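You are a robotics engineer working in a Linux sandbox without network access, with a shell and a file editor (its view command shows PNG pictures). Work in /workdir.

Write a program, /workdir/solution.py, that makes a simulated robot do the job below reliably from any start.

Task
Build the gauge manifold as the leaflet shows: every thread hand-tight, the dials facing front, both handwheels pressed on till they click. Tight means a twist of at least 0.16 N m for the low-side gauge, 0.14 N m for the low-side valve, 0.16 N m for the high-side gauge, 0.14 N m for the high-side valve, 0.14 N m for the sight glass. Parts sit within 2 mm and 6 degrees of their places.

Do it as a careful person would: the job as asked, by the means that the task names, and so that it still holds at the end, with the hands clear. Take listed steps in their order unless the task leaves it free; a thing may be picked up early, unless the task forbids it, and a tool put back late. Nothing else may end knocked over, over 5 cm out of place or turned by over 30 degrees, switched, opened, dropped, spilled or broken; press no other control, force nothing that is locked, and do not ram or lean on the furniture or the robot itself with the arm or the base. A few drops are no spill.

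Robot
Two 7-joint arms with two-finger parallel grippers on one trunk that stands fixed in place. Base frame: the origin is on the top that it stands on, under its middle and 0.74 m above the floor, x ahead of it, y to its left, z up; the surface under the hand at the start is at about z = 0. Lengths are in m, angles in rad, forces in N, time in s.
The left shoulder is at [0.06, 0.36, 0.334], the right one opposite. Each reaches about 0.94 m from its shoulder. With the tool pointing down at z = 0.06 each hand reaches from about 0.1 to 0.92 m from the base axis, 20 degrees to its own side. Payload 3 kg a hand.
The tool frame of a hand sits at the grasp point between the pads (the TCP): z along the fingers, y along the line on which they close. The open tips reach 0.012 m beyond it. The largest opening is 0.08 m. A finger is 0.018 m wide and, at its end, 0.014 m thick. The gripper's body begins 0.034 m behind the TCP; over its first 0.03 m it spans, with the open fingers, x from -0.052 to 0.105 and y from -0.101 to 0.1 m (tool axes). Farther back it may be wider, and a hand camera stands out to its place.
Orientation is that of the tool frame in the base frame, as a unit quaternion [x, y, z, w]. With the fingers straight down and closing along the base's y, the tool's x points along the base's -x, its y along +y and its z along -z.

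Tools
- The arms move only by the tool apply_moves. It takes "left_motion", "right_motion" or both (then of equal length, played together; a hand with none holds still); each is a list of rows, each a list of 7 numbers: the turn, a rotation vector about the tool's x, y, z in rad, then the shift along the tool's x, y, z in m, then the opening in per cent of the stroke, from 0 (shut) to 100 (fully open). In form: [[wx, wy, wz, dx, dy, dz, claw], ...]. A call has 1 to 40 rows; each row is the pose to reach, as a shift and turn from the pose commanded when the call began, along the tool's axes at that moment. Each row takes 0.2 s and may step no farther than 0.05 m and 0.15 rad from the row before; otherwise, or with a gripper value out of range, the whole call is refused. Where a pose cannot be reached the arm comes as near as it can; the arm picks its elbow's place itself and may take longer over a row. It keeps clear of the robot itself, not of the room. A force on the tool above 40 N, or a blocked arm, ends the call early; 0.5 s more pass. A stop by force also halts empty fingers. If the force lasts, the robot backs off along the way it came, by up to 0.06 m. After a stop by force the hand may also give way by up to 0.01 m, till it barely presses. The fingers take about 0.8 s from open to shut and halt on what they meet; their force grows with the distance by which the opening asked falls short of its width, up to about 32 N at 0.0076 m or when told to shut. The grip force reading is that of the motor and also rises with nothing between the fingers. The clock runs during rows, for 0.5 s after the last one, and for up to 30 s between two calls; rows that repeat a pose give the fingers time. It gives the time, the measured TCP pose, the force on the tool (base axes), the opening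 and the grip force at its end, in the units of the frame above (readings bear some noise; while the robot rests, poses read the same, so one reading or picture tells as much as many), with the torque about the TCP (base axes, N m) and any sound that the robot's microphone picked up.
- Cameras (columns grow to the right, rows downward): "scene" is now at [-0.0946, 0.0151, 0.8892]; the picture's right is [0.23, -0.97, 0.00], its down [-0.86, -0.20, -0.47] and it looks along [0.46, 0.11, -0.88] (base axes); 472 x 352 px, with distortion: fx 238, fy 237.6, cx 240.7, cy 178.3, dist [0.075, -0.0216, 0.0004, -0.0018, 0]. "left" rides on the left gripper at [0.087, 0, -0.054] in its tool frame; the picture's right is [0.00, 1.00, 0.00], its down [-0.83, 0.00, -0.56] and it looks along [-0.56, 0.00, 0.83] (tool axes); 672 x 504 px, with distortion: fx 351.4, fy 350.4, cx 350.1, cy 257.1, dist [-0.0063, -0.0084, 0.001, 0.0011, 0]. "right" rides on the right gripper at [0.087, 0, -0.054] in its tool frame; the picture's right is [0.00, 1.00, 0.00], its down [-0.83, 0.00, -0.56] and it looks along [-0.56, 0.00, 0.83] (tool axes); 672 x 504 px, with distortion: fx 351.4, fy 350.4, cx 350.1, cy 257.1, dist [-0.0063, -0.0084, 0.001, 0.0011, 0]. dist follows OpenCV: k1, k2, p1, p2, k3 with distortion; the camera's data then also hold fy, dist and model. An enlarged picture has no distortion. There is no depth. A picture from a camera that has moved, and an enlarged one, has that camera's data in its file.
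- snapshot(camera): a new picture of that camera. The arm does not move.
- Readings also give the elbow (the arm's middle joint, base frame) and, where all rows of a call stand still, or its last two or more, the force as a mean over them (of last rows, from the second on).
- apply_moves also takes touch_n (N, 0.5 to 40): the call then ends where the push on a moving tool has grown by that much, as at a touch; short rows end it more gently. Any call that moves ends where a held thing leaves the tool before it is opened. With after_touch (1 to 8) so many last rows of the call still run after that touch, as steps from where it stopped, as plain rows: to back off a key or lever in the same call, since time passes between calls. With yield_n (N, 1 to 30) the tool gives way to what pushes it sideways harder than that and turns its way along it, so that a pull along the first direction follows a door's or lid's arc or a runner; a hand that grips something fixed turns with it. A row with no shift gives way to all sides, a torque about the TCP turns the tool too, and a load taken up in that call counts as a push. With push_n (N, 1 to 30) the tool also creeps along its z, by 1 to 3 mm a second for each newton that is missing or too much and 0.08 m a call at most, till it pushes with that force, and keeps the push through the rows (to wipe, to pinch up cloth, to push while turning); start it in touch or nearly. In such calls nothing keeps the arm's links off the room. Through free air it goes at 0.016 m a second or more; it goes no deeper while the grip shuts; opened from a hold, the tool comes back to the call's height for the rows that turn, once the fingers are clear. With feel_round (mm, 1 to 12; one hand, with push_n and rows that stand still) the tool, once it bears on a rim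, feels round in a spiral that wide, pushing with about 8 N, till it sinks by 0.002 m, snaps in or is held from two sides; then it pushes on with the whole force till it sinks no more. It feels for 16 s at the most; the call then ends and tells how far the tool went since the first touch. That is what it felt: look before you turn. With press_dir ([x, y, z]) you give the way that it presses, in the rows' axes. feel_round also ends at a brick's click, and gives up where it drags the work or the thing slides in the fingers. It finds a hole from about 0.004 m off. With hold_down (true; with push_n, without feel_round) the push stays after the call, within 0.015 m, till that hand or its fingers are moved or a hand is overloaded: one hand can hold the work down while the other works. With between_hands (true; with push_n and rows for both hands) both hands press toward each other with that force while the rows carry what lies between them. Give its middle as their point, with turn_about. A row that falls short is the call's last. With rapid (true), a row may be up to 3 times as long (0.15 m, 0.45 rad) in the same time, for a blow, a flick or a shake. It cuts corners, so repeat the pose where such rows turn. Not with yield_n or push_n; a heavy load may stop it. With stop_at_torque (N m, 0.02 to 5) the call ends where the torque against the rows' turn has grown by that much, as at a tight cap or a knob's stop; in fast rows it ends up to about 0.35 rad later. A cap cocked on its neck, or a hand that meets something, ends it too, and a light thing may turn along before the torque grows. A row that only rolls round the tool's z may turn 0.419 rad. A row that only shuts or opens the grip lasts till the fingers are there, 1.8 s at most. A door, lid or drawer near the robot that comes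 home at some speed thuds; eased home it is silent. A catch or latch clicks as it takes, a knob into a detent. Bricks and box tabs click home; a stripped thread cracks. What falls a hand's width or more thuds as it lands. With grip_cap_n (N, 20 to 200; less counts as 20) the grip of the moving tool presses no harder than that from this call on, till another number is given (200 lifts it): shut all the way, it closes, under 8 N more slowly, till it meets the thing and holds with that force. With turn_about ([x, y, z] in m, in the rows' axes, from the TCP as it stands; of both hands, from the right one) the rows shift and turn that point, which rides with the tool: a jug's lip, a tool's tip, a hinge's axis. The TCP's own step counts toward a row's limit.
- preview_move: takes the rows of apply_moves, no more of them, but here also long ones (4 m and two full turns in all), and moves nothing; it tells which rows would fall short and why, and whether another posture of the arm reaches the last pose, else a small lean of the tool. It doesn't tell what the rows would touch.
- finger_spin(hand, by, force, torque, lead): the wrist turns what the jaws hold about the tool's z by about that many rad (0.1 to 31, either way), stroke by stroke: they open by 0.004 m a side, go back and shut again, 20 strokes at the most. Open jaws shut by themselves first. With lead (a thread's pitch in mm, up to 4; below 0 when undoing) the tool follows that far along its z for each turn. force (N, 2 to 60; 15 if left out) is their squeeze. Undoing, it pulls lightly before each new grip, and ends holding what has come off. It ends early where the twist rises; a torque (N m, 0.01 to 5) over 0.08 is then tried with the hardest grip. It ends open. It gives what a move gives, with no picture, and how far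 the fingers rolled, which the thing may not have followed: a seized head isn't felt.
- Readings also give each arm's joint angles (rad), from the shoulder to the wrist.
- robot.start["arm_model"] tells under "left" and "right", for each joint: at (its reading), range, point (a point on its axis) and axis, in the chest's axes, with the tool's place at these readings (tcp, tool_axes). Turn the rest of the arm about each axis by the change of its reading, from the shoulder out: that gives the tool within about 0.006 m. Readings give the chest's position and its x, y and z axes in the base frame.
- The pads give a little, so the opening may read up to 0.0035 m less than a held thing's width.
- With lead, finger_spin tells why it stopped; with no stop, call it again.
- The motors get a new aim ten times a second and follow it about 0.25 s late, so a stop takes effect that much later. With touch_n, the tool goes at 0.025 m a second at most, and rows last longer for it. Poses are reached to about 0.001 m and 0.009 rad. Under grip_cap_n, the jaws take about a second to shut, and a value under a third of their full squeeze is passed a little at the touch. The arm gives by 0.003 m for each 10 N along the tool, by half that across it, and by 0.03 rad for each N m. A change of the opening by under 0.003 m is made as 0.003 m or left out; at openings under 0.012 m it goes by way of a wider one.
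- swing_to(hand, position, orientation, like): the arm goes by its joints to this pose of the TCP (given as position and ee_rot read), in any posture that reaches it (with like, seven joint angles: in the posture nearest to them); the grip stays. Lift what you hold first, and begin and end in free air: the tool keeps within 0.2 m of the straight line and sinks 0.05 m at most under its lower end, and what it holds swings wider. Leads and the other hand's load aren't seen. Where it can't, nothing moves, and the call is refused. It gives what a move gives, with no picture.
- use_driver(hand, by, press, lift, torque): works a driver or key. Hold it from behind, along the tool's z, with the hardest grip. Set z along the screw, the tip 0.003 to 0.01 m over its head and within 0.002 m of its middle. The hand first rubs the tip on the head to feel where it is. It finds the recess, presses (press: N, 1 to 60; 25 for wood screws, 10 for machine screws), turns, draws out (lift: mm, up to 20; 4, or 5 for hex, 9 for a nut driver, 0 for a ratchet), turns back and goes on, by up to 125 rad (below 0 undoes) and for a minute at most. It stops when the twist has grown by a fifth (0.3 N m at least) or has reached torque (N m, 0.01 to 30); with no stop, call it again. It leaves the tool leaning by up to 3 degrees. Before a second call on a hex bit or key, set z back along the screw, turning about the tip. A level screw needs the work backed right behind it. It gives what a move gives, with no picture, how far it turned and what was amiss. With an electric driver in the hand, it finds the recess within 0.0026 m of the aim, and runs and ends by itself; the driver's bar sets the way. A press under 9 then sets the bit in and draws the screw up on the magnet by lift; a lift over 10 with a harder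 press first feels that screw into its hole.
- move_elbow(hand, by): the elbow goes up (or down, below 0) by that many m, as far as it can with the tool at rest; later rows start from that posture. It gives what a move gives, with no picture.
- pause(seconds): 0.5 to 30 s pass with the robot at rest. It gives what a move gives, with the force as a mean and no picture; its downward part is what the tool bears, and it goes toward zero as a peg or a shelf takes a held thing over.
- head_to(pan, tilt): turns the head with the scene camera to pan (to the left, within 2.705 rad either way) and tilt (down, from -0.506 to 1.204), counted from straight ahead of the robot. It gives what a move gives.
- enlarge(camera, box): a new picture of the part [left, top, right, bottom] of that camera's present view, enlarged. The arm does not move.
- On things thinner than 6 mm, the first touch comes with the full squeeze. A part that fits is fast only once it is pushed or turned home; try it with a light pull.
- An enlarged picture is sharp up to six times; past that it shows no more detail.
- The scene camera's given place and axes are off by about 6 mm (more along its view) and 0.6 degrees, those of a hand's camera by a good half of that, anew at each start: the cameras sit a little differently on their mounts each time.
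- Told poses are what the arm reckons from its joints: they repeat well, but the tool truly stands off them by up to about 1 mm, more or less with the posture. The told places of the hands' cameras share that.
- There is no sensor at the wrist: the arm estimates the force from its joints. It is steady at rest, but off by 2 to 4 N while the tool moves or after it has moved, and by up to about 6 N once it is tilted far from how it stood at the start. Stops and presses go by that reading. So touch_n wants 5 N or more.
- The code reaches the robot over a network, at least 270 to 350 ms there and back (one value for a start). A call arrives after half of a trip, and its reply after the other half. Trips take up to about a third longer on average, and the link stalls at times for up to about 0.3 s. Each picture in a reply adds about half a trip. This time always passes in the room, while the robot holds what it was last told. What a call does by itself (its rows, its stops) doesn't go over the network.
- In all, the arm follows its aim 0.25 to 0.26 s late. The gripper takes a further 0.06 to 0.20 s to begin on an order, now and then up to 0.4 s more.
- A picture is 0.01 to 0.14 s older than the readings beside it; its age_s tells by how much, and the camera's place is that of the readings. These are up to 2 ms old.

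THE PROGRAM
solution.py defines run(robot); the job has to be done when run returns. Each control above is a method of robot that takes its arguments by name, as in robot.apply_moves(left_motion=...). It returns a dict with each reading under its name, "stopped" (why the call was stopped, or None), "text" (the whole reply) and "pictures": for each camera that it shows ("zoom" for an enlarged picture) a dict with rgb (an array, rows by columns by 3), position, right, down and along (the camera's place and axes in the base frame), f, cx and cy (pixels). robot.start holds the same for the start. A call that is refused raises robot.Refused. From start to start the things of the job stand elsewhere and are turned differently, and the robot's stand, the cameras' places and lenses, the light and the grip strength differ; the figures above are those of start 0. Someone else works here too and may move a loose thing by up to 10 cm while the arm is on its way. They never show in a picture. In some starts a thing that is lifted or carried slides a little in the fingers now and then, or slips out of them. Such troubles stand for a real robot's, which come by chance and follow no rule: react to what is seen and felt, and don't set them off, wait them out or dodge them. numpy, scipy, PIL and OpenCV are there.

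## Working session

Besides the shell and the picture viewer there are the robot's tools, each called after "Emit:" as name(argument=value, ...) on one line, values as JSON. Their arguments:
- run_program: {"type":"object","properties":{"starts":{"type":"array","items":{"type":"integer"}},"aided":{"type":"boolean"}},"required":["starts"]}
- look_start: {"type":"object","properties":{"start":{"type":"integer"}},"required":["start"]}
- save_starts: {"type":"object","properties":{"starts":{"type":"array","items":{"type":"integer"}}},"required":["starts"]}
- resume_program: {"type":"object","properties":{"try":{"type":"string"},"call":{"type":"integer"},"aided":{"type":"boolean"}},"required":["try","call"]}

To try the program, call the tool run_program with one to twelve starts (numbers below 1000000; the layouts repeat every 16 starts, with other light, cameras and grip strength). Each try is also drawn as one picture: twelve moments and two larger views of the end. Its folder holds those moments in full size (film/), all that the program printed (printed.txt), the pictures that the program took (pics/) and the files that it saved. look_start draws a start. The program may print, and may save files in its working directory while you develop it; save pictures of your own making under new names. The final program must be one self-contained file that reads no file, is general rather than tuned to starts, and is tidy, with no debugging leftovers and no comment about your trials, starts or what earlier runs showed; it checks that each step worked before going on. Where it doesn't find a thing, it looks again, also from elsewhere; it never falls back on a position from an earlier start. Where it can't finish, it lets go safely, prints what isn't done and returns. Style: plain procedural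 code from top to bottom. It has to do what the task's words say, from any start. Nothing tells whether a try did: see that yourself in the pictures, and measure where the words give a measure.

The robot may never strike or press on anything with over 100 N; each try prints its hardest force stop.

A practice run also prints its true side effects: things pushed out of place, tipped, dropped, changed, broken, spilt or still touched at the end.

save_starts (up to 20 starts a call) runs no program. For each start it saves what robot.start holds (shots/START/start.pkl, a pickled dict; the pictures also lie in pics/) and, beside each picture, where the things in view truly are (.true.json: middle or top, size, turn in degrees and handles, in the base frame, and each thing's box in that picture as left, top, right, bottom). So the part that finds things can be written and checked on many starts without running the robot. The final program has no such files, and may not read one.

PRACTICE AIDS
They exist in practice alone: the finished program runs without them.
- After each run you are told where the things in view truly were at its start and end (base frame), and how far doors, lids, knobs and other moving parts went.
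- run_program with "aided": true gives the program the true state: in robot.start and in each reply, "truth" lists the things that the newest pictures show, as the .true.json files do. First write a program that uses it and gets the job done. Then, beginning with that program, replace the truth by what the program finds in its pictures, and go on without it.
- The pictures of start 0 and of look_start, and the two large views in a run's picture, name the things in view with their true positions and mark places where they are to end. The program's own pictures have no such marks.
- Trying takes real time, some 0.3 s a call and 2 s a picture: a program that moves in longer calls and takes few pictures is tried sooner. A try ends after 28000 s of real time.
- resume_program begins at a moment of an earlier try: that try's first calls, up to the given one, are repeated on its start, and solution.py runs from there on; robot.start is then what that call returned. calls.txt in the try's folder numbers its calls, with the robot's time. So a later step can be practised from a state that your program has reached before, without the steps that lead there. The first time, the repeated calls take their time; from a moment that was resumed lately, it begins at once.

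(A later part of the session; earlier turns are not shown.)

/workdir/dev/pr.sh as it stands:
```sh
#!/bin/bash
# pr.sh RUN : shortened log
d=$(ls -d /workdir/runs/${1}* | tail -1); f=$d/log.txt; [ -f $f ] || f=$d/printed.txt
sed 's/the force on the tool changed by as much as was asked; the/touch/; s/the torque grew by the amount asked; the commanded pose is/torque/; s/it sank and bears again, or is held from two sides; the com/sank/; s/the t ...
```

```bash
cd /workdir && dev/pr.sh 027_start11 190 | grep -n "" | sed -n 1,400p | grep -v "stop {'stop_at_torque" | head -230
```

```text
1:[7s #8] find_leaflet [0.395 0.205 0. ] -1.0
2:[7s #8] take_stock p1
3: low gauge at [0.2834 0.2901 0.0459] tilt 1 ERR [-11.6 10.1 -0.1] ttilt 0 tyaw -54.0 yaw 36
4: high gauge at [ 0.3029 -0.0637 0.046 ] tilt 0 ERR [-7.1 11.3 -6. ] ttilt 0 tyaw -90.0 yaw 0
5: sight glass at [0.3236 0.0798 0.0104] tilt 2 ERR [-10.4 11.8 -0.6] ttilt 0 tyaw 170.0 yaw -5
6:[66s #28] align_cameras misfit 0.34 bench [0.255 0.1208 0. ] yaw -0.01 scene [ 3. -2.7 -0.6 6.1 8.5 5.1] right [ 3.1 -0.1 -6.7 -1.9 7.9 -0.5] left [-0.8 0.2 -1.8 0. -2.8 -6.9]
7:[66s #28] find_leaflet [0.404 0.1948 0. ] -1.0
8:[66s #28] take_stock p1
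9: low gauge at [0.2946 0.2803 0.0459] tilt 1 ERR [-0.4 0.3 -0.1] ttilt 0 tyaw -54.0 yaw 36
10: high gauge at [ 0.3129 -0.0747 0.046 ] tilt 1 ERR [ 2.9 0.3 -6. ] ttilt 0 tyaw -90.0 yaw 0
11: sight glass at [0.3344 0.069 0.0104] tilt 2 ERR [ 0.4 1. -0.6] ttilt 0 tyaw 170.0 yaw -7
12:[66s #28] plan sight glass right cost 0.8 lean 2/0 across 0.028 open 0.043 gc 0.1 goal [0.35 0.0608 0. ]
13:[66s #28] plan sight glass right cost 0.8 lean 2/0 across 0.028 open 0.043 gc 0.1 goal [0.35 0.0608 0. ]
14:[66s #28] plan low gauge right cost 1.1 lean 20/20 across 0.026 open 0.044 gc 0.0 goal [ 0.3099 -0.0742 0.01 ]
15:[66s #28] plan low gauge right cost 0.6 lean 20/20 across 0.026 open 0.044 gc 0.0 goal [ 0.3099 -0.0742 0.01 ]
16:[66s #28] plan high gauge right cost 0.3 lean 20/20 across 0.026 open 0.044 gc 0.0 goal [ 0.3099 -0.0742 0.01 ]
17:[66s #28] plan high gauge right cost 0.3 lean 20/20 across 0.026 open 0.044 gc 0.0 goal [ 0.3099 -0.0742 0.01 ]
18:[88s #32] look_closely sight glass True p11 scores [0.96 0.96] at [0.334 0.0687 0.0112] tilt 1 ERR [-0. 0.7 0.2] ttilt 0 tyaw 170.0 yaw 2
19:[88s #32] plan sight glass right cost 0.2 lean 1/0 across 0.028 open 0.043 gc 0.1 goal [0.255 0.1208 0.041 ]
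20:sight glass - the fingers did not close on it as they should
21:[111s #44] look_closely sight glass False p14 scores [0. 0.] at [0.3174 0.1057 0.0338] tilt 19 ERR [-51.6 97.7 22.8] ttilt 0 tyaw 162.0 yaw -165
22:[118s #53] take_stock p15
23: low gauge at [0.2946 0.2802 0.0459] tilt 1 ERR [-0.4 0.2 -0.1] ttilt 0 tyaw -54.0 yaw 36
24: high gauge at [ 0.3129 -0.0747 0.046 ] tilt 1 ERR [ 2.9 0.3 -6. ] ttilt 0 tyaw -90.0 yaw 0
25: sight glass at [0.3701 0.0092 0.0104] tilt 2 ERR [ 1.1 1.2 -0.6] ttilt 0 tyaw 162.0 yaw -1
26:[140s #58] look_closely sight glass True p17 scores [0.95 0.93] at [0.3686 0.0079 0.0126] tilt 5 ERR [-0.4 -0.1 1.6] ttilt 0 tyaw 162.0 yaw 5
27:[140s #58] plan sight glass right cost 1.6 lean 5/0 across 0.028 open 0.043 gc 0.1 goal [0.255 0.1208 0.041 ]
28:[162s #68] pick_up sight glass p18 scores [0.93 0.95 0.93] w 0.0266
29:[166s #70] glance sight glass p19 0.91 at [0.2537 0.1217 0.09 ] tilt 0 ERR [-0.3 0.7 -0. ] ttilt 5 tyaw -53.0 yaw 150 moved [-1.1 0.6 -1.7]
30:[170s #72] stop {'touch_n': 6} touch z 0.065 w 0.0262 F [-0.3, -1.9, -4.9]
31:[170s #73] glance sight glass p20 0.95 at [0.2549 0.1204 0.0528] tilt 3 ERR [-0.1 0.4 -0.2] ttilt 0 tyaw -52.0 yaw 150 moved [ 0.3 -0.2 1.5]
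32:[170s #73] lower_into True depth 0.0042 off [ 0.4 -0.8]
33:[174s #76] glance sight glass p21 0.94 at [0.2549 0.1208 0.0513] tilt 1 ERR [-0.1 0.8 0.3] ttilt 0 tyaw -52.0 yaw 150 moved [-0.1 0. -0.7]
34:[174s #76] plan_over sight glass right sweep 180
36:[249s #108] stop finger_spin {} tight z 0.0602 w 0.0414 F [1.2, -3.3, -2.5]
37:[251s #111] glance sight glass p22 0.93 at [0.2554 0.1201 0.0489] tilt 1 ERR [0.4 0.1 0.9] ttilt 0 tyaw -63.0 yaw 61 moved [ 0.4 -0.7 0.9]
38:[251s #111] screw_in sight glass turned 3.09
39:[251s #111] install sight glass DONE
40:[258s #119] take_stock p23
41: low gauge at [0.2946 0.2802 0.0459] tilt 1 ERR [-0.4 0.2 -0.1] ttilt 0 tyaw -54.0 yaw 35
42: high gauge at [ 0.313 -0.0747 0.046 ] tilt 1 ERR [ 3. 0.3 -6. ] ttilt 0 tyaw -90.0 yaw 0
43:[283s #126] look_closely low valve True p26 scores [0.95 0.95] at [0.0649 0.1269 0.0109] tilt 89 ERR [-0.1 -0.1 -0.1] ttilt 90 tyaw -87.0 yaw -85
44:[283s #126] plan low valve None
45:[283s #126] plan low valve right cost 8.6 lean 9/10 across 0.024 open 0.039 gc 0.1 goal [ 0.2659 -0.1492 0.011 ]
46:[303s #134] pick_up low valve p27 scores [0.96 0.95 0.95] w 0.0239
47:[307s #135] REFUSED swing_to was refused: it found no way there; nothing moved from [ 0.82 0.187 0.405 2.517 0.796 -0.033 -0.553] [0.2938 0.1145 0.1633] to [ 1.3089 -0.1805 -0.2619 2.5892 2.
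48:[307s #135] REFUSED swing_to was refused: it found no way there; nothing moved from [ 0.82 0.187 0.405 2.517 0.796 -0.033 -0.553] [0.2938 0.1145 0.1633] to [ 1.0974 0.0009 0.0406 2.5507 1.80
49:[309s #136] REFUSED swing_to was refused: it found no way there; nothing moved from [ 0.916 0.093 0.267 2.534 1.304 -0.14 -0.105] [0.3477 0.0557 0.1936] to [ 1.0974 0.0009 0.0406 2.5507 1.80
50:[309s #136] REFUSED swing_to was refused: it found no way there; nothing moved from [ 0.916 0.093 0.267 2.534 1.304 -0.14 -0.105] [0.3477 0.0557 0.1936] to [ 0.9074 0.1303 0.3934 2.3534 2.76
51:[309s #136] REFUSED swing_to was refused: it found no way there; nothing moved from [ 0.916 0.093 0.267 2.534 1.304 -0.14 -0.105] [0.3477 0.0557 0.1936] to [ 0.9117 0.1116 0.3302 2.4437 2.03
52:[318s #141] glance low valve p28 0.94 at [ 0.2439 -0.149 0.0501] tilt 91 ERR [-1.1 -0. 0.1] ttilt 91 tyaw -157.0 yaw 180 moved [-1.1 -0.4 -1.4]
53:[321s #142] stop {'touch_n': 6} touch z 0.0192 w 0.0239 F [0.0, -3.5, 0.8]
54:[326s #145] SWING off right [ 1.15 0.2 -0. 2.67 2.53 -0.26 1.74] like [ 0.94 0.03 0.35 2.6 2.76 -0.48 1.58] got [ 1.11 0.03 0.18 2.59 2.77 -0.48 1.57]
55:[342s #153] look_closely low valve True p30 scores [0.95 0.96] at [ 0.2459 -0.1489 0.0122] tilt 89 ERR [-0.1 0.1 1.2] ttilt 90 tyaw -180.0 yaw 179
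56:[342s #153] plan low valve left cost 4.7 lean 39/50 across 0.024 open 0.039 gc 0.1 goal [0.255 0.2388 0.04 ]
57:[357s #160] pick_up low valve p31 scores [0.94 0.94 0.96] w 0.0241
58:[357s #160] REFUSED swing_to was refused: it found no way there; nothing moved from [ 1.356 0.426 -0.012 2.224 -1.182 0.719 -0.77 ] [ 0.2446 -0.149 0.0876] to [ 0.2456 -0.0905 1.2668 2.5834 
59:[360s #161] REFUSED swing_to was refused: it found no way there; nothing moved from [ 0.792 0.169 0.637 2.403 -0.796 1.323 -1.225] [ 0.228 -0.0033 0.1709] to [ 0.2456 -0.0905 1.2668 2.5834 -
60:[361s #162] REFUSED swing_to was refused: it found no way there; nothing moved from [ 0.579 0.038 0.89 2.494 -0.604 1.62 -1.452] [0.2042 0.0878 0.2161] to [ 0.2456 -0.0905 1.2668 2.5834 -0.4
61:[361s #162] REFUSED swing_to was refused: it found no way there; nothing moved from [ 0.579 0.038 0.89 2.494 -0.604 1.62 -1.452] [0.2042 0.0878 0.2161] to [-0.6712 0.6021 1.2983 2.6302 -0.70
62:[366s #165] glance low valve p32 0.88 at [0.2534 0.241 0.1014] tilt 1 ERR [-0.6 1. 1.4] ttilt 1 tyaw -60.0 yaw 140 moved [-0.9 1.6 0.9]
63:[371s #167] stop {'touch_n': 6} touch z 0.0609 w 0.0241 F [-0.4, 0.3, 0.6]
64:[371s #168] glance low valve p33 0.89 at [0.2543 0.2397 0.0602] tilt 2 ERR [-0.7 1.7 1.2] ttilt 0 tyaw -61.0 yaw 140 moved [-0.4 0.5 -0.1]
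65:[371s #168] lower_into True depth 0.0068 off [-0.4 0.3]
66:[374s #171] glance low valve p34 0.95 at [0.255 0.2389 0.0599] tilt 2 ERR [-0. 0.9 0.9] ttilt 0 tyaw -60.0 yaw 120 moved [-0. 0.1 0.9]
67:[374s #171] plan_over low valve right sweep 60
68:[519s #254] stop finger_spin {} tight z 0.0611 w 0.0336 F [0.4, -2.8, -1.4]
69:[522s #257] glance low valve p35 0.89 at [0.2547 0.2388 0.0559] tilt 4 ERR [-0.3 0.8 -0.1] ttilt 0 tyaw -72.0 yaw -13 moved [-0.3 -0. -0.1]
70:[522s #257] screw_in low valve turned 2.93
71:[522s #257] install low valve DONE
72:[527s #265] take_stock p36
73: low gauge at [0.2946 0.2802 0.0459] tilt 1 ERR [-0.4 0.2 -0.1] ttilt 0 tyaw -54.0 yaw 35
74: high gauge at [ 0.3128 -0.0747 0.046 ] tilt 1 ERR [ 2.8 0.3 -6. ] ttilt 0 tyaw -90.0 yaw 0
75:[551s #272] look_closely high valve True p39 scores [0.9 0.96] at [0.1201 0.0604 0.0115] tilt 88 ERR [0.1 1.4 0.5] ttilt 90 tyaw 170.0 yaw 172
76:[551s #272] plan high valve None
77:[551s #272] plan high valve left cost 6.9 lean 10/10 across 0.024 open 0.039 gc 0.1 goal [ 0.2659 -0.1492 0.011 ]
78:[564s #275] REFUSED swing_to was refused: it found no way there; nothing moved from [-0.171 -0.71 0.038 1.772 0.026 2.079 -0.131] [0.2998 0.3801 0.6795] to [ 0.2242 -0.5864 0.0981 1.9826 -0.
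79:[583s #285] pick_up high valve p40 scores [0.92 0.9 0.96] w 0.0236
80:[585s #286] REFUSED swing_to was refused: it found no way there; nothing moved from [ 1.33 0.229 -0.333 2.539 -2.47 -0.354 -2.932] [0.1645 0.0484 0.0966] to [1.0527 0.2524 0.1553 2.3684 0.06
81:[585s #286] REFUSED swing_to was refused: it found no way there; nothing moved from [ 1.33 0.229 -0.333 2.539 -2.47 -0.354 -2.932] [0.1645 0.0484 0.0966] to [ 1.2245 0.2417 -0.1266 2.458 -1.
82:[588s #287] REFUSED swing_to was refused: it found no way there; nothing moved from [ 1.328 0.237 -0.284 2.505 -1.789 -0.185 -1.969] [ 0.1805 -0.0662 0.1135] to [ 1.2245 0.2417 -0.1266 2.458
83:[588s #287] REFUSED swing_to was refused: it found no way there; nothing moved from [ 1.328 0.237 -0.284 2.505 -1.789 -0.185 -1.969] [ 0.1805 -0.0662 0.1135] to [1.0527 0.2524 0.1553 2.3684 
84:[588s #287] REFUSED swing_to was refused: it found no way there; nothing moved from [ 1.328 0.237 -0.284 2.505 -1.789 -0.185 -1.969] [ 0.1805 -0.0662 0.1135] to [ 1.1903 0.2447 -0.0644 2.436
85:[588s #287] REFUSED swing_to was refused: it found no way there; nothing moved from [ 1.328 0.237 -0.284 2.505 -1.789 -0.185 -1.969] [ 0.1805 -0.0662 0.1135] to [ 1.2592 0.2409 -0.1742 2.470
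86:[588s #287] REFUSED swing_to was refused: it found no way there; nothing moved from [ 1.328 0.237 -0.284 2.505 -1.789 -0.185 -1.969] [ 0.1805 -0.0662 0.1135] to [1.0527 0.2524 0.1553 2.3684 
87:[588s #287] REFUSED swing_to was refused: it found no way there; nothing moved from [ 1.328 0.237 -0.284 2.505 -1.789 -0.185 -1.969] [ 0.1805 -0.0662 0.1135] to [ 1.1903 0.2447 -0.0644 2.436
88:[588s #287] REFUSED swing_to was refused: it found no way there; nothing moved from [ 1.328 0.237 -0.284 2.505 -1.789 -0.185 -1.969] [ 0.1805 -0.0662 0.1135] to [ 1.2592 0.2409 -0.1742 2.470
89:[588s #287] REFUSED swing_to was refused: it found no way there; nothing moved from [ 1.328 0.237 -0.284 2.505 -1.789 -0.185 -1.969] [ 0.1805 -0.0662 0.1135] to [ 0.7034 -0.1473 0.2219 2.476
90:[588s #287] REFUSED swing_to was refused: it found no way there; nothing moved from [ 1.328 0.237 -0.284 2.505 -1.789 -0.185 -1.969] [ 0.1805 -0.0662 0.1135] to [ 1.0157 0.0448 -0.031 2.4908
91:[588s #287] REFUSED swing_to was refused: it found no way there; nothing moved from [ 1.328 0.237 -0.284 2.505 -1.789 -0.185 -1.969] [ 0.1805 -0.0662 0.1135] to [ 1.1718 0.1409 -0.1575 2.497
92:high valve - the left arm found no way to its goal
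93:[588s #287] plan high valve left cost 2.3 lean 10/10 across 0.0236 open 0.040 gc 0.1 goal [0.371 0.0608 0.011 ]
94:[588s #287] REFUSED swing_to was refused: it found no way there; nothing moved from [ 1.328 0.237 -0.284 2.505 -1.789 -0.185 -1.969] [ 0.1805 -0.0662 0.1135] to [ 1.8748 0.009 -0.8971 2.833 
95:[588s #287] REFUSED swing_to was refused: it found no way there; nothing moved from [ 1.328 0.237 -0.284 2.505 -1.789 -0.185 -1.969] [ 0.1805 -0.0662 0.1135] to [ 1.6014 0.123 -0.5905 2.669 
96:[588s #287] REFUSED swing_to was refused: it found no way there; nothing moved from [ 1.328 0.237 -0.284 2.505 -1.789 -0.185 -1.969] [ 0.1805 -0.0662 0.1135] to [ 1.4647 0.18 -0.4373 2.587 -
97:[588s #287] REFUSED swing_to was refused: it found no way there; nothing moved from [ 1.328 0.237 -0.284 2.505 -1.789 -0.185 -1.969] [ 0.1805 -0.0662 0.1135] to [ 1.2632 -0.1094 -0.476 2.535
98:[604s #292] glance high valve p41 0.88 at [0.35 0.0612 0.0506] tilt 90 ERR [-0. 0.2 -0.4] ttilt 92 tyaw -155.0 yaw 180 moved [ 0.3 -0. -0.5]
99:[608s #293] stop {'touch_n': 6} touch z 0.0186 w 0.0234 F [-0.7, 1.4, 0.3]
100:[620s #300] look_closely high valve True p43 scores [0.93 0.91] at [0.3501 0.0607 0.0118] tilt 89 ERR [ 0.1 -0.3 0.8] ttilt 90 tyaw -180.0 yaw -179
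101:[620s #300] plan high valve None
102:[620s #300] plan high valve left cost 6.6 lean 1/0 across 0.024 open 0.039 gc 0.1 goal [ 0.2659 -0.1492 0.011 ]
103:[644s #308] pick_up high valve p44 scores [0.93 0.93 0.91] w 0.0239
104:[646s #309] SWING off left [ 0.71 0.16 0.08 2.66 -0.02 0.34 0.81] like [ 1.31 -0.04 -0.14 2.54 -0.01 0.65 1.17] got [ 1.09 -0.04 0.07 2.54 -0. 0.65 1.17]
105:[648s #311] glance high valve p45 0.87 at [ 0.2453 -0.1485 0.0482] tilt 93 ERR [ 0.3 -0.5 -1.8] ttilt 91 tyaw -142.0 yaw 179 moved [ 0.5 0.3 -2.6]
106:[659s #318] look_closely high valve True p47 scores [0.92 0.91] at [ 0.2451 -0.1491 0.0123] tilt 90 ERR [ 0.1 -0.1 1.3] ttilt 90 tyaw 180.0 yaw 179
107:[659s #318] plan high valve left cost 3.5 lean 40/50 across 0.024 open 0.039 gc 0.1 goal [0.2549 0.0028 0.04 ]
108:[674s #325] pick_up high valve p48 scores [0.91 0.92 0.91] w 0.0241
109:[679s #328] glance high valve p49 0.84 at [0.2538 0.002 0.1013] tilt 3 ERR [-0.2 0. 0.3] ttilt 0 tyaw 45.0 yaw -155 moved [-1.5 -1.2 0.4]
110:[683s #330] stop {'touch_n': 6} touch z 0.0683 w 0.0241 F [0.4, -0.1, 0.2]
111:[687s #331] stop {'push_n': 8, 'feel_round': 4} sank z 0.061 w 0.0241 F [0.7, 0.5, 0.0]
112:[687s #332] glance high valve p50 0.86 at [0.2534 0.0007 0.0603] tilt 1 ERR [-1.6 -1.3 1.3] ttilt 0 tyaw 44.0 yaw -155 moved [-0.9 -0.7 0.5]
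113:[687s #332] lower_into True depth 0.0067 off [-1.3 -1.9]
114:[691s #335] glance high valve p51 0.92 at [0.2551 0.0027 0.0599] tilt 2 ERR [0.1 0.7 0.9] ttilt 0 tyaw 44.0 yaw -135 moved [ 0.2 -0.2 0.9]
115:[691s #335] plan_over high valve left sweep 60
116:[903s #494] glance high valve p52 0.88 at [0.2548 0.0027 0.0565] tilt 4 ERR [-0.2 0.7 0.5] ttilt 0 tyaw 132.0 yaw 11 moved [-0.1 -0.1 0.5]
117:high valve - it did not get tight
118:[914s #500] look_closely high valve True p54 scores [0.8 0.88] at [0.255 0.0018 0.0588] tilt 1 ERR [-0. -0.2 2.8] ttilt 0 tyaw 132.0 yaw 20
119:[914s #500] plan_over high valve left sweep 60
120:[920s #502] SWING off left [ 1.07 -0.07 0.09 2.54 -0.31 0.9 -0.7 ] like [ 1.16 0.02 -0.08 2.71 0. 0.41 1.07] got [ 0.96 0.02 0.1 2.7 -0. 0.42 1.07]
121:[1094s #641] glance high valve p55 0.89 at [0.2549 0.0024 0.0585] tilt 4 ERR [-0.1 0.4 2.5] ttilt 0 tyaw 141.0 yaw 82 moved [-0. -0.4 2.5]
122:high valve - it did not get tight
123:[1097s #642] SWING off left [ 0.9 0.02 0.17 2.71 -0.01 0.41 0.91] like [ 1.1 -0.01 -0.04 2.44 0.01 1.03 0.02] got [ 0.88 -0.01 0.18 2.44 0.01 1.03 0.01]
124:[1103s #645] look_closely high valve True p57 scores [0.89 0.88] at [0.2554 0.0015 0.0579] tilt 1 ERR [ 0.4 -0.5 1.9] ttilt 0 tyaw 141.0 yaw 23
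125:[1103s #645] plan_over high valve left sweep 60
126:[1108s #647] SWING off left [ 0.88 0.2 0.19 2.22 -0.04 1.03 -3.09] like [ 1.16 0.02 -0.09 2.71 0.01 0.41 -2.07] got [ 1.02 0.02 0.04 2.71 0. 0.41 -2.08]
127:[1138s #656] stop finger_spin {} tight z 0.0616 w 0.0336 F [-0.7, 1.6, -0.7]
128:[1142s #659] glance high valve p58 0.87 at [0.2552 0.0026 0.0576] tilt 4 ERR [0.2 0.6 1.6] ttilt 0 tyaw 31.0 yaw 88 moved [ 0.2 -0.3 1.6]
129:[1142s #659] screw_in high valve turned 2.95
130:[1142s #659] install high valve DONE
131:[1147s #667] take_stock p59
132: low gauge at [0.2946 0.2803 0.0459] tilt 1 ERR [-0.4 0.3 -0.1] ttilt 0 tyaw -54.0 yaw 36
133: high gauge at [ 0.313 -0.0746 0.046 ] tilt 1 ERR [ 3. 0.4 -6. ] ttilt 0 tyaw -90.0 yaw 0
134:[1168s #675] look_closely low wheel True p62 scores [0.92 0.91] at [0.1562 0.1739 0.0082] tilt 0 ERR [0.2 0.9 0.2] ttilt 0 tyaw 159.0 yaw -7
135:[1168s #675] plan low wheel right cost 0.5 lean 10/10 across 0.037 open 0.052 gc 0.1 goal [0.255 0.2388 0.071 ]
136:[1182s #682] pick_up low wheel p63 scores [0.92 0.92 0.91] w 0.0374
137:[1184s #684] glance low wheel p64 0.94 at [0.2553 0.2388 0.1193] tilt 1 ERR [0.3 0.8 0.3] ttilt 0 tyaw 166.0 yaw 0 moved [ 0.6 -0.1 0.3]
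138:[1188s #686] stop {'touch_n': 6} touch z 0.0832 w 0.0374 F [1.7, -5.3, 2.2]
139:[1188s #687] glance low wheel p65 0.92 at [0.2544 0.2391 0.0762] tilt 2 ERR [-0.6 1.1 0.2] ttilt 1 tyaw 166.0 yaw 0 moved [-1. 0.3 -0. ]
140:[1188s #687] lower_into True depth 0.0089 off [-0.9 0.3]
141:[1191s #690] glance low wheel p66 0.90 at [0.255 0.2393 0.0755] tilt 2 ERR [-0. 1.3 -0.5] ttilt 0 tyaw 166.0 yaw -1 moved [-0. 0.5 0.4]
142:[1191s #690] plan_over low wheel right sweep 0
143:[1199s #693] stop {'touch_n': 6} touch z 0.0957 w 0.0 F [0.6, -4.5, 0.8]
144:[1203s #694] stop {'push_n': 30} None ['heard: snap'] z 0.0943 w 0.0 F [-2.5, -18.8, 30.0]
145:[1204s #696] glance low wheel p67 0.91 at [0.2547 0.2391 0.0751] tilt 2 ERR [-0.3 1.1 1.1] ttilt 0 tyaw 165.0 yaw 0 moved [-0.3 0.3 1. ]
146:[1204s #696] install low wheel DONE
147:[1209s #704] take_stock p68
148: low gauge at [0.2943 0.28 0.0459] tilt 0 ERR [-0.7 0. -0.1] ttilt 0 tyaw -54.0 yaw 35
149: high gauge at [ 0.3128 -0.0747 0.046 ] tilt 1 ERR [ 2.8 0.3 -6. ] ttilt 0 tyaw -90.0 yaw 0
150:[1230s #710] SWING off right [ 1.09 0.16 0.18 2.46 0.05 0.83 -2.96] like [ 1.31 -0.03 -0.03 2.65 0.1 0.83 0.16] got [ 1.13 -0.03 0.15 2.65 0.11 0.83 0.15]
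151:[1230s #711] look_closely high wheel True p71 scores [0.93 0.92] at [ 0.1455 -0.0189 0.0086] tilt 1 ERR [-0.5 1.1 0.6] ttilt 0 tyaw 14.0 yaw -22
152:[1230s #711] plan high wheel right cost 1.0 lean 19/20 across 0.037 open 0.052 gc 0.1 goal [0.2549 0.0028 0.071 ]
153:[1244s #718] pick_up high wheel p72 scores [0.91 0.93 0.92] w 0.0374
154:[1248s #721] glance high wheel p73 0.93 at [0.2543 0.0018 0.1186] tilt 1 ERR [-0.7 -0.2 0.6] ttilt 1 tyaw 20.0 yaw -15 moved [-1.2 -1. -0. ]
155:[1252s #723] stop {'touch_n': 6} touch z 0.0914 w 0.0376 F [0.8, -4.1, 0.7]
156:[1255s #724] stop {'push_n': 8, 'feel_round': 4} sank z 0.0838 w 0.0374 F [-2.1, -3.9, 1.6]
157:[1255s #725] glance high wheel p74 0.90 at [0.2543 0.0017 0.0775] tilt 3 ERR [-0.7 -0.3 1.5] ttilt 2 tyaw 20.0 yaw -15 moved [-0.1 -0.9 0.8]
158:[1255s #725] lower_into True depth 0.0076 off [-0.8 -1.4]
159:[1258s #728] glance high wheel p75 0.89 at [0.255 0.003 0.0763] tilt 2 ERR [-0. 1. 0.3] ttilt 0 tyaw 20.0 yaw -13 moved [0. 0.2 1.2]
160:[1258s #728] plan_over high wheel right sweep 0
161:[1266s #731] stop {'touch_n': 6} touch ['heard: snap'] z 0.0954 w 0.0 F [1.9, -4.2, -0.9]
162:[1268s #733] glance high wheel p76 0.90 at [0.2547 0.0026 0.0754] tilt 2 ERR [-0.3 0.6 1.4] ttilt 0 tyaw 20.0 yaw -3 moved [-0.2 -0.2 1.3]
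163:[1268s #733] install high wheel DONE
164:[1274s #737] look_closely low gauge True p78 scores [0.93 0.94] at [0.2938 0.2827 0.0449] tilt 7 ERR [-1.2 2.7 -1.1] ttilt 0 tyaw -54.0 yaw 36
165:[1274s #737] plan low gauge right cost 1.6 lean 13/10 across 0.063 open 0.080 gc 0.4 goal [0.31 0.3158 0.01 ]
166:[1289s #744] pick_up low gauge p79 scores [0.93 0.93 0.94] w 0.0617
167:[1290s #746] glance low gauge p80 0.77 at [0.3103 0.3171 0.0961] tilt 1 ERR [-0.7 3.1 -1.9] ttilt 7 tyaw -30.0 yaw 60 moved [0.7 1.1 0.8]
168:[1294s #748] stop {'touch_n': 6} touch z 0.0816 w 0.0617 F [1.6, -3.1, 0.3]
169:[1312s #749] stop {'push_n': 8, 'feel_round': 4} None z 0.0815 w 0.0619 F [1.8, -0.7, 4.0]
170:[1312s #750] glance low gauge p81 0.79 at [0.3121 0.3161 0.0603] tilt 0 ERR [ 0.1 3.1 -1.7] ttilt 8 tyaw -30.0 yaw 60 moved [ 0.2 0.4 -0.5]
171:[1312s #750] lower_into False depth 0.0017 off [2.2 0.1]
172:[1314s #752] glance low gauge p82 0.80 at [0.3105 0.3148 0.0956] tilt 0 ERR [-0.5 3.8 -1.4] ttilt 8 tyaw -30.0 yaw 60 moved [ 0.1 0.1 -0.8]
173:[1318s #754] stop {'touch_n': 6} touch z 0.0815 w 0.0619 F [1.1, -2.5, 0.7]
174:[1335s #755] stop {'push_n': 8, 'feel_round': 4} None z 0.0813 w 0.0619 F [-0.2, 0.8, 6.9]
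175:[1335s #756] glance low gauge p83 0.79 at [0.3106 0.316 0.0599] tilt 2 ERR [-0.4 4. -2.1] ttilt 9 tyaw -30.0 yaw 60 moved [0.1 0.1 0.5]
176:[1335s #756] lower_into False depth 0.0021 off [-0.3 -0.9]
177:[1337s #758] glance low gauge p84 0.79 at [0.3115 0.3143 0.0956] tilt 2 ERR [-0.5 4.3 -1.4] ttilt 9 tyaw -30.0 yaw 60 moved [0.1 0.1 0.1]
178:[1341s #760] stop {'touch_n': 6} touch z 0.0813 w 0.0619 F [-1.5, -2.2, -0.2]
179:[1359s #761] stop {'push_n': 8, 'feel_round': 4} None z 0.0812 w 0.0619 F [-2.1, -1.1, 5.9]
180:[1359s #762] glance low gauge p85 0.77 at [0.3109 0.3167 0.0603] tilt 2 ERR [-0.1 4.7 -1.7] ttilt 9 tyaw -30.0 yaw 60 moved [-0.1 -0.3 0.3]
181:[1359s #762] lower_into False depth 0.0017 off [ 0.3 -0.2]
182:low gauge - it would not go in
183:[1361s #763] plan low gauge right cost 2.0 lean 13/13 across 0.0619 open 0.078 gc 0.4 goal [0.31 0.3158 0.01 ]
184:[1364s #765] glance low gauge p86 0.77 at [0.3095 0.3157 0.0964] tilt 1 ERR [-4.5 1.7 -1.6] ttilt 8 tyaw 45.0 yaw 135 moved [ 0.2 -0.1 0.3]
185:[1368s #767] stop {'touch_n': 6} touch z 0.081 w 0.0619 F [0.8, -2.2, -0.1]
186:[1386s #768] stop {'push_n': 8, 'feel_round': 4} None z 0.0808 w 0.0619 F [0.1, -0.4, 5.9]
187:[1386s #769] glance low gauge p87 0.78 at [0.3109 0.3162 0.0603] tilt 2 ERR [-4.1 2.2 -1.7] ttilt 9 tyaw 46.0 yaw 136 moved [ 0.2 -0.2 -0.1]
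188:[1386s #769] lower_into False depth 0.0016 off [ 2.5 -0.5]
189:[1388s #771] glance low gauge p88 0.77 at [0.3122 0.3152 0.0962] tilt 3 ERR [-3.8 2.2 -1.8] ttilt 8 tyaw 45.0 yaw 135 moved [ 0. 0. -0.1]
190:[1392s #773] stop {'touch_n': 6} touch z 0.0808 w 0.0619 F [0.7, -3.9, 0.0]
191:[1409s #774] stop {'push_n': 8, 'feel_round': 4} None z 0.0806 w 0.0619 F [1.1, -5.4, 6.6]
192:[1409s #775] glance low gauge p89 0.77 at [0.3105 0.3175 0.0605] tilt 1 ERR [-4.5 2.5 -1.5] ttilt 7 tyaw 45.0 yaw 135 moved [ 0.2 -0.2 0.3]
193:[1409s #775] lower_into False depth 0.0015 off [1.4 1. ]
194:[1411s #777] glance low gauge p90 0.77 at [0.31 0.3162 0.0965] tilt 1 ERR [-4. 2.2 -1.5] ttilt 7 tyaw 45.0 yaw 135 moved [0.1 0. 0. ]
195:[1415s #779] stop {'touch_n': 6} touch z 0.0807 w 0.0619 F [1.4, -4.9, -0.1]
196:[1433s #780] stop {'push_n': 8, 'feel_round': 4} None z 0.0805 w 0.0619 F [0.6, -6.4, 5.6]
197:[1433s #781] glance low gauge p91 0.77 at [0.311 0.3166 0.0605] tilt 2 ERR [-4. 2.6 -1.5] ttilt 7 tyaw 45.0 yaw 135 moved [ 0.1 -0.1 0. ]
198:[1433s #781] lower_into False depth 0.0014 off [2.1 0.1]
199:low gauge - it would not go in
200:[1435s #782] plan low gauge right cost 2.8 lean 19/19 across 0.0619 open 0.078 gc 0.4 goal [0.31 0.3158 0.01 ]
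201:[1438s #784] glance low gauge p92 0.75 at [0.3096 0.3164 0.096 ] tilt 1 ERR [-0.4 5.4 -1. ] ttilt 6 tyaw -15.0 yaw 75 moved [-0. -0.1 -0.3]
202:[1442s #786] stop {'touch_n': 6} touch z 0.0807 w 0.0619 F [1.7, -1.7, 0.8]
203:[1459s #787] stop {'push_n': 8, 'feel_round': 4} None z 0.0805 w 0.0619 F [-1.5, -2.4, 5.7]
204:[1459s #788] glance low gauge p93 0.74 at [0.3107 0.316 0.0606] tilt 1 ERR [-0.3 5. -1.4] ttilt 7 tyaw -15.0 yaw 75 moved [ 0. -0.1 0.2]
205:[1459s #788] lower_into False depth 0.0014 off [ 0.5 -0.7]
206:[1461s #790] glance low gauge p94 0.74 at [0.3107 0.3144 0.0956] tilt 2 ERR [-0.3 4.4 -1.4] ttilt 7 tyaw -15.0 yaw 75 moved [ 0. -0. -0.1]
207:[1465s #792] stop {'touch_n': 6} touch z 0.0805 w 0.0619 F [2.0, -3.4, 1.4]
208:[1482s #793] stop {'push_n': 8, 'feel_round': 4} None z 0.0803 w 0.0619 F [-1.4, -1.9, 6.2]
209:[1482s #794] glance low gauge p95 0.74 at [0.3103 0.3168 0.0607] tilt 1 ERR [-0.7 4.8 -1.3] ttilt 7 tyaw -15.0 yaw 75 moved [-0. -0.3 0.3]
210:[1482s #794] lower_into False depth 0.0013 off [0.3 0.3]
211:[1484s #796] glance low gauge p96 0.74 at [0.3111 0.3147 0.0968] tilt 1 ERR [-0.9 4.7 -1.2] ttilt 7 tyaw -15.0 yaw 75 moved [ 0. -0.3 0.3]
212:[1488s #798] stop {'touch_n': 6} touch z 0.0803 w 0.0619 F [1.2, -4.4, 0.9]
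213:[1506s #799] stop {'push_n': 8, 'feel_round': 4} None z 0.0803 w 0.0619 F [-0.8, -2.0, 7.6]
214:[1506s #800] glance low gauge p97 0.74 at [0.3111 0.3166 0.061 ] tilt 1 ERR [ 0.1 5.6 -1. ] ttilt 7 tyaw -15.0 yaw 74 moved [-0. -0.3 -0.1]
215:[1506s #800] lower_into False depth 0.0010 off [ 0.7 -0. ]
216:low gauge - it would not go in
217:[1508s #801] plan low gauge right cost 3.2 lean 23/23 across 0.0619 open 0.078 gc 0.4 goal [0.31 0.3158 0.01 ]
218:[1511s #803] glance low gauge p98 0.75 at [0.3097 0.3156 0.0959] tilt 0 ERR [-4.3 2.6 -1.1] ttilt 6 tyaw 30.0 yaw 120 moved [0.2 0.1 0.5]
219:[1515s #805] stop {'touch_n': 6} touch z 0.0798 w 0.0619 F [3.0, -3.6, -1.7]
220:[1532s #806] stop {'push_n': 8, 'feel_round': 4} None z 0.0799 w 0.0619 F [-0.4, -2.8, 7.7]
221:[1532s #807] glance low gauge p99 0.77 at [0.3118 0.3157 0.0607] tilt 2 ERR [-3.2 3.7 -1.3] ttilt 7 tyaw 30.0 yaw 120 moved [ 0.2 -0.4 -0.5]
222:[1532s #807] lower_into False depth 0.0013 off [ 2.6 -1.1]
223:[1534s #809] glance low gauge p100 0.77 at [0.3112 0.3141 0.0966] tilt 2 ERR [-3.8 3.1 -1.4] ttilt 7 tyaw 30.0 yaw 121 moved [ 0.2 -0.1 0.4]
224:[1538s #811] stop {'touch_n': 6} touch z 0.0798 w 0.0619 F [3.6, -4.4, 1.3]
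225:[1556s #812] stop {'push_n': 8, 'feel_round': 4} None z 0.0793 w 0.0619 F [0.1, -3.7, 8.2]
226:[1556s #813] glance low gauge p101 0.77 at [0.3078 0.3168 0.0606] tilt 1 ERR [-3.2 3.8 -1.4] ttilt 5 tyaw 29.0 yaw 119 moved [ 0.1 -0.1 -0.1]
227:[1556s #813] lower_into False depth 0.0014 off [-1.5 0.3]
228:[1558s #815] glance low gauge p102 0.79 at [0.3094 0.3159 0.0968] tilt 2 ERR [-3.6 3.9 -1.2] ttilt 6 tyaw 30.0 yaw 120 moved [0. 0. 0.1]
229:[1562s #817] stop {'touch_n': 6} touch z 0.0795 w 0.0619 F [1.1, -4.3, 0.7]
230:[1579s #818] stop {'push_n': 8, 'feel_round': 4} None z 0.0793 w 0.0619 F [0.3, -1.8, 5.7]
231:[1579s #819] glance low gauge p103 0.78 at [0.3107 0.3155 0.0607] tilt 1 ERR [-3.3 3.5 -1.3] ttilt 4 tyaw 30.0 yaw 120 moved [ 0.1 -0.1 -0.2]
```

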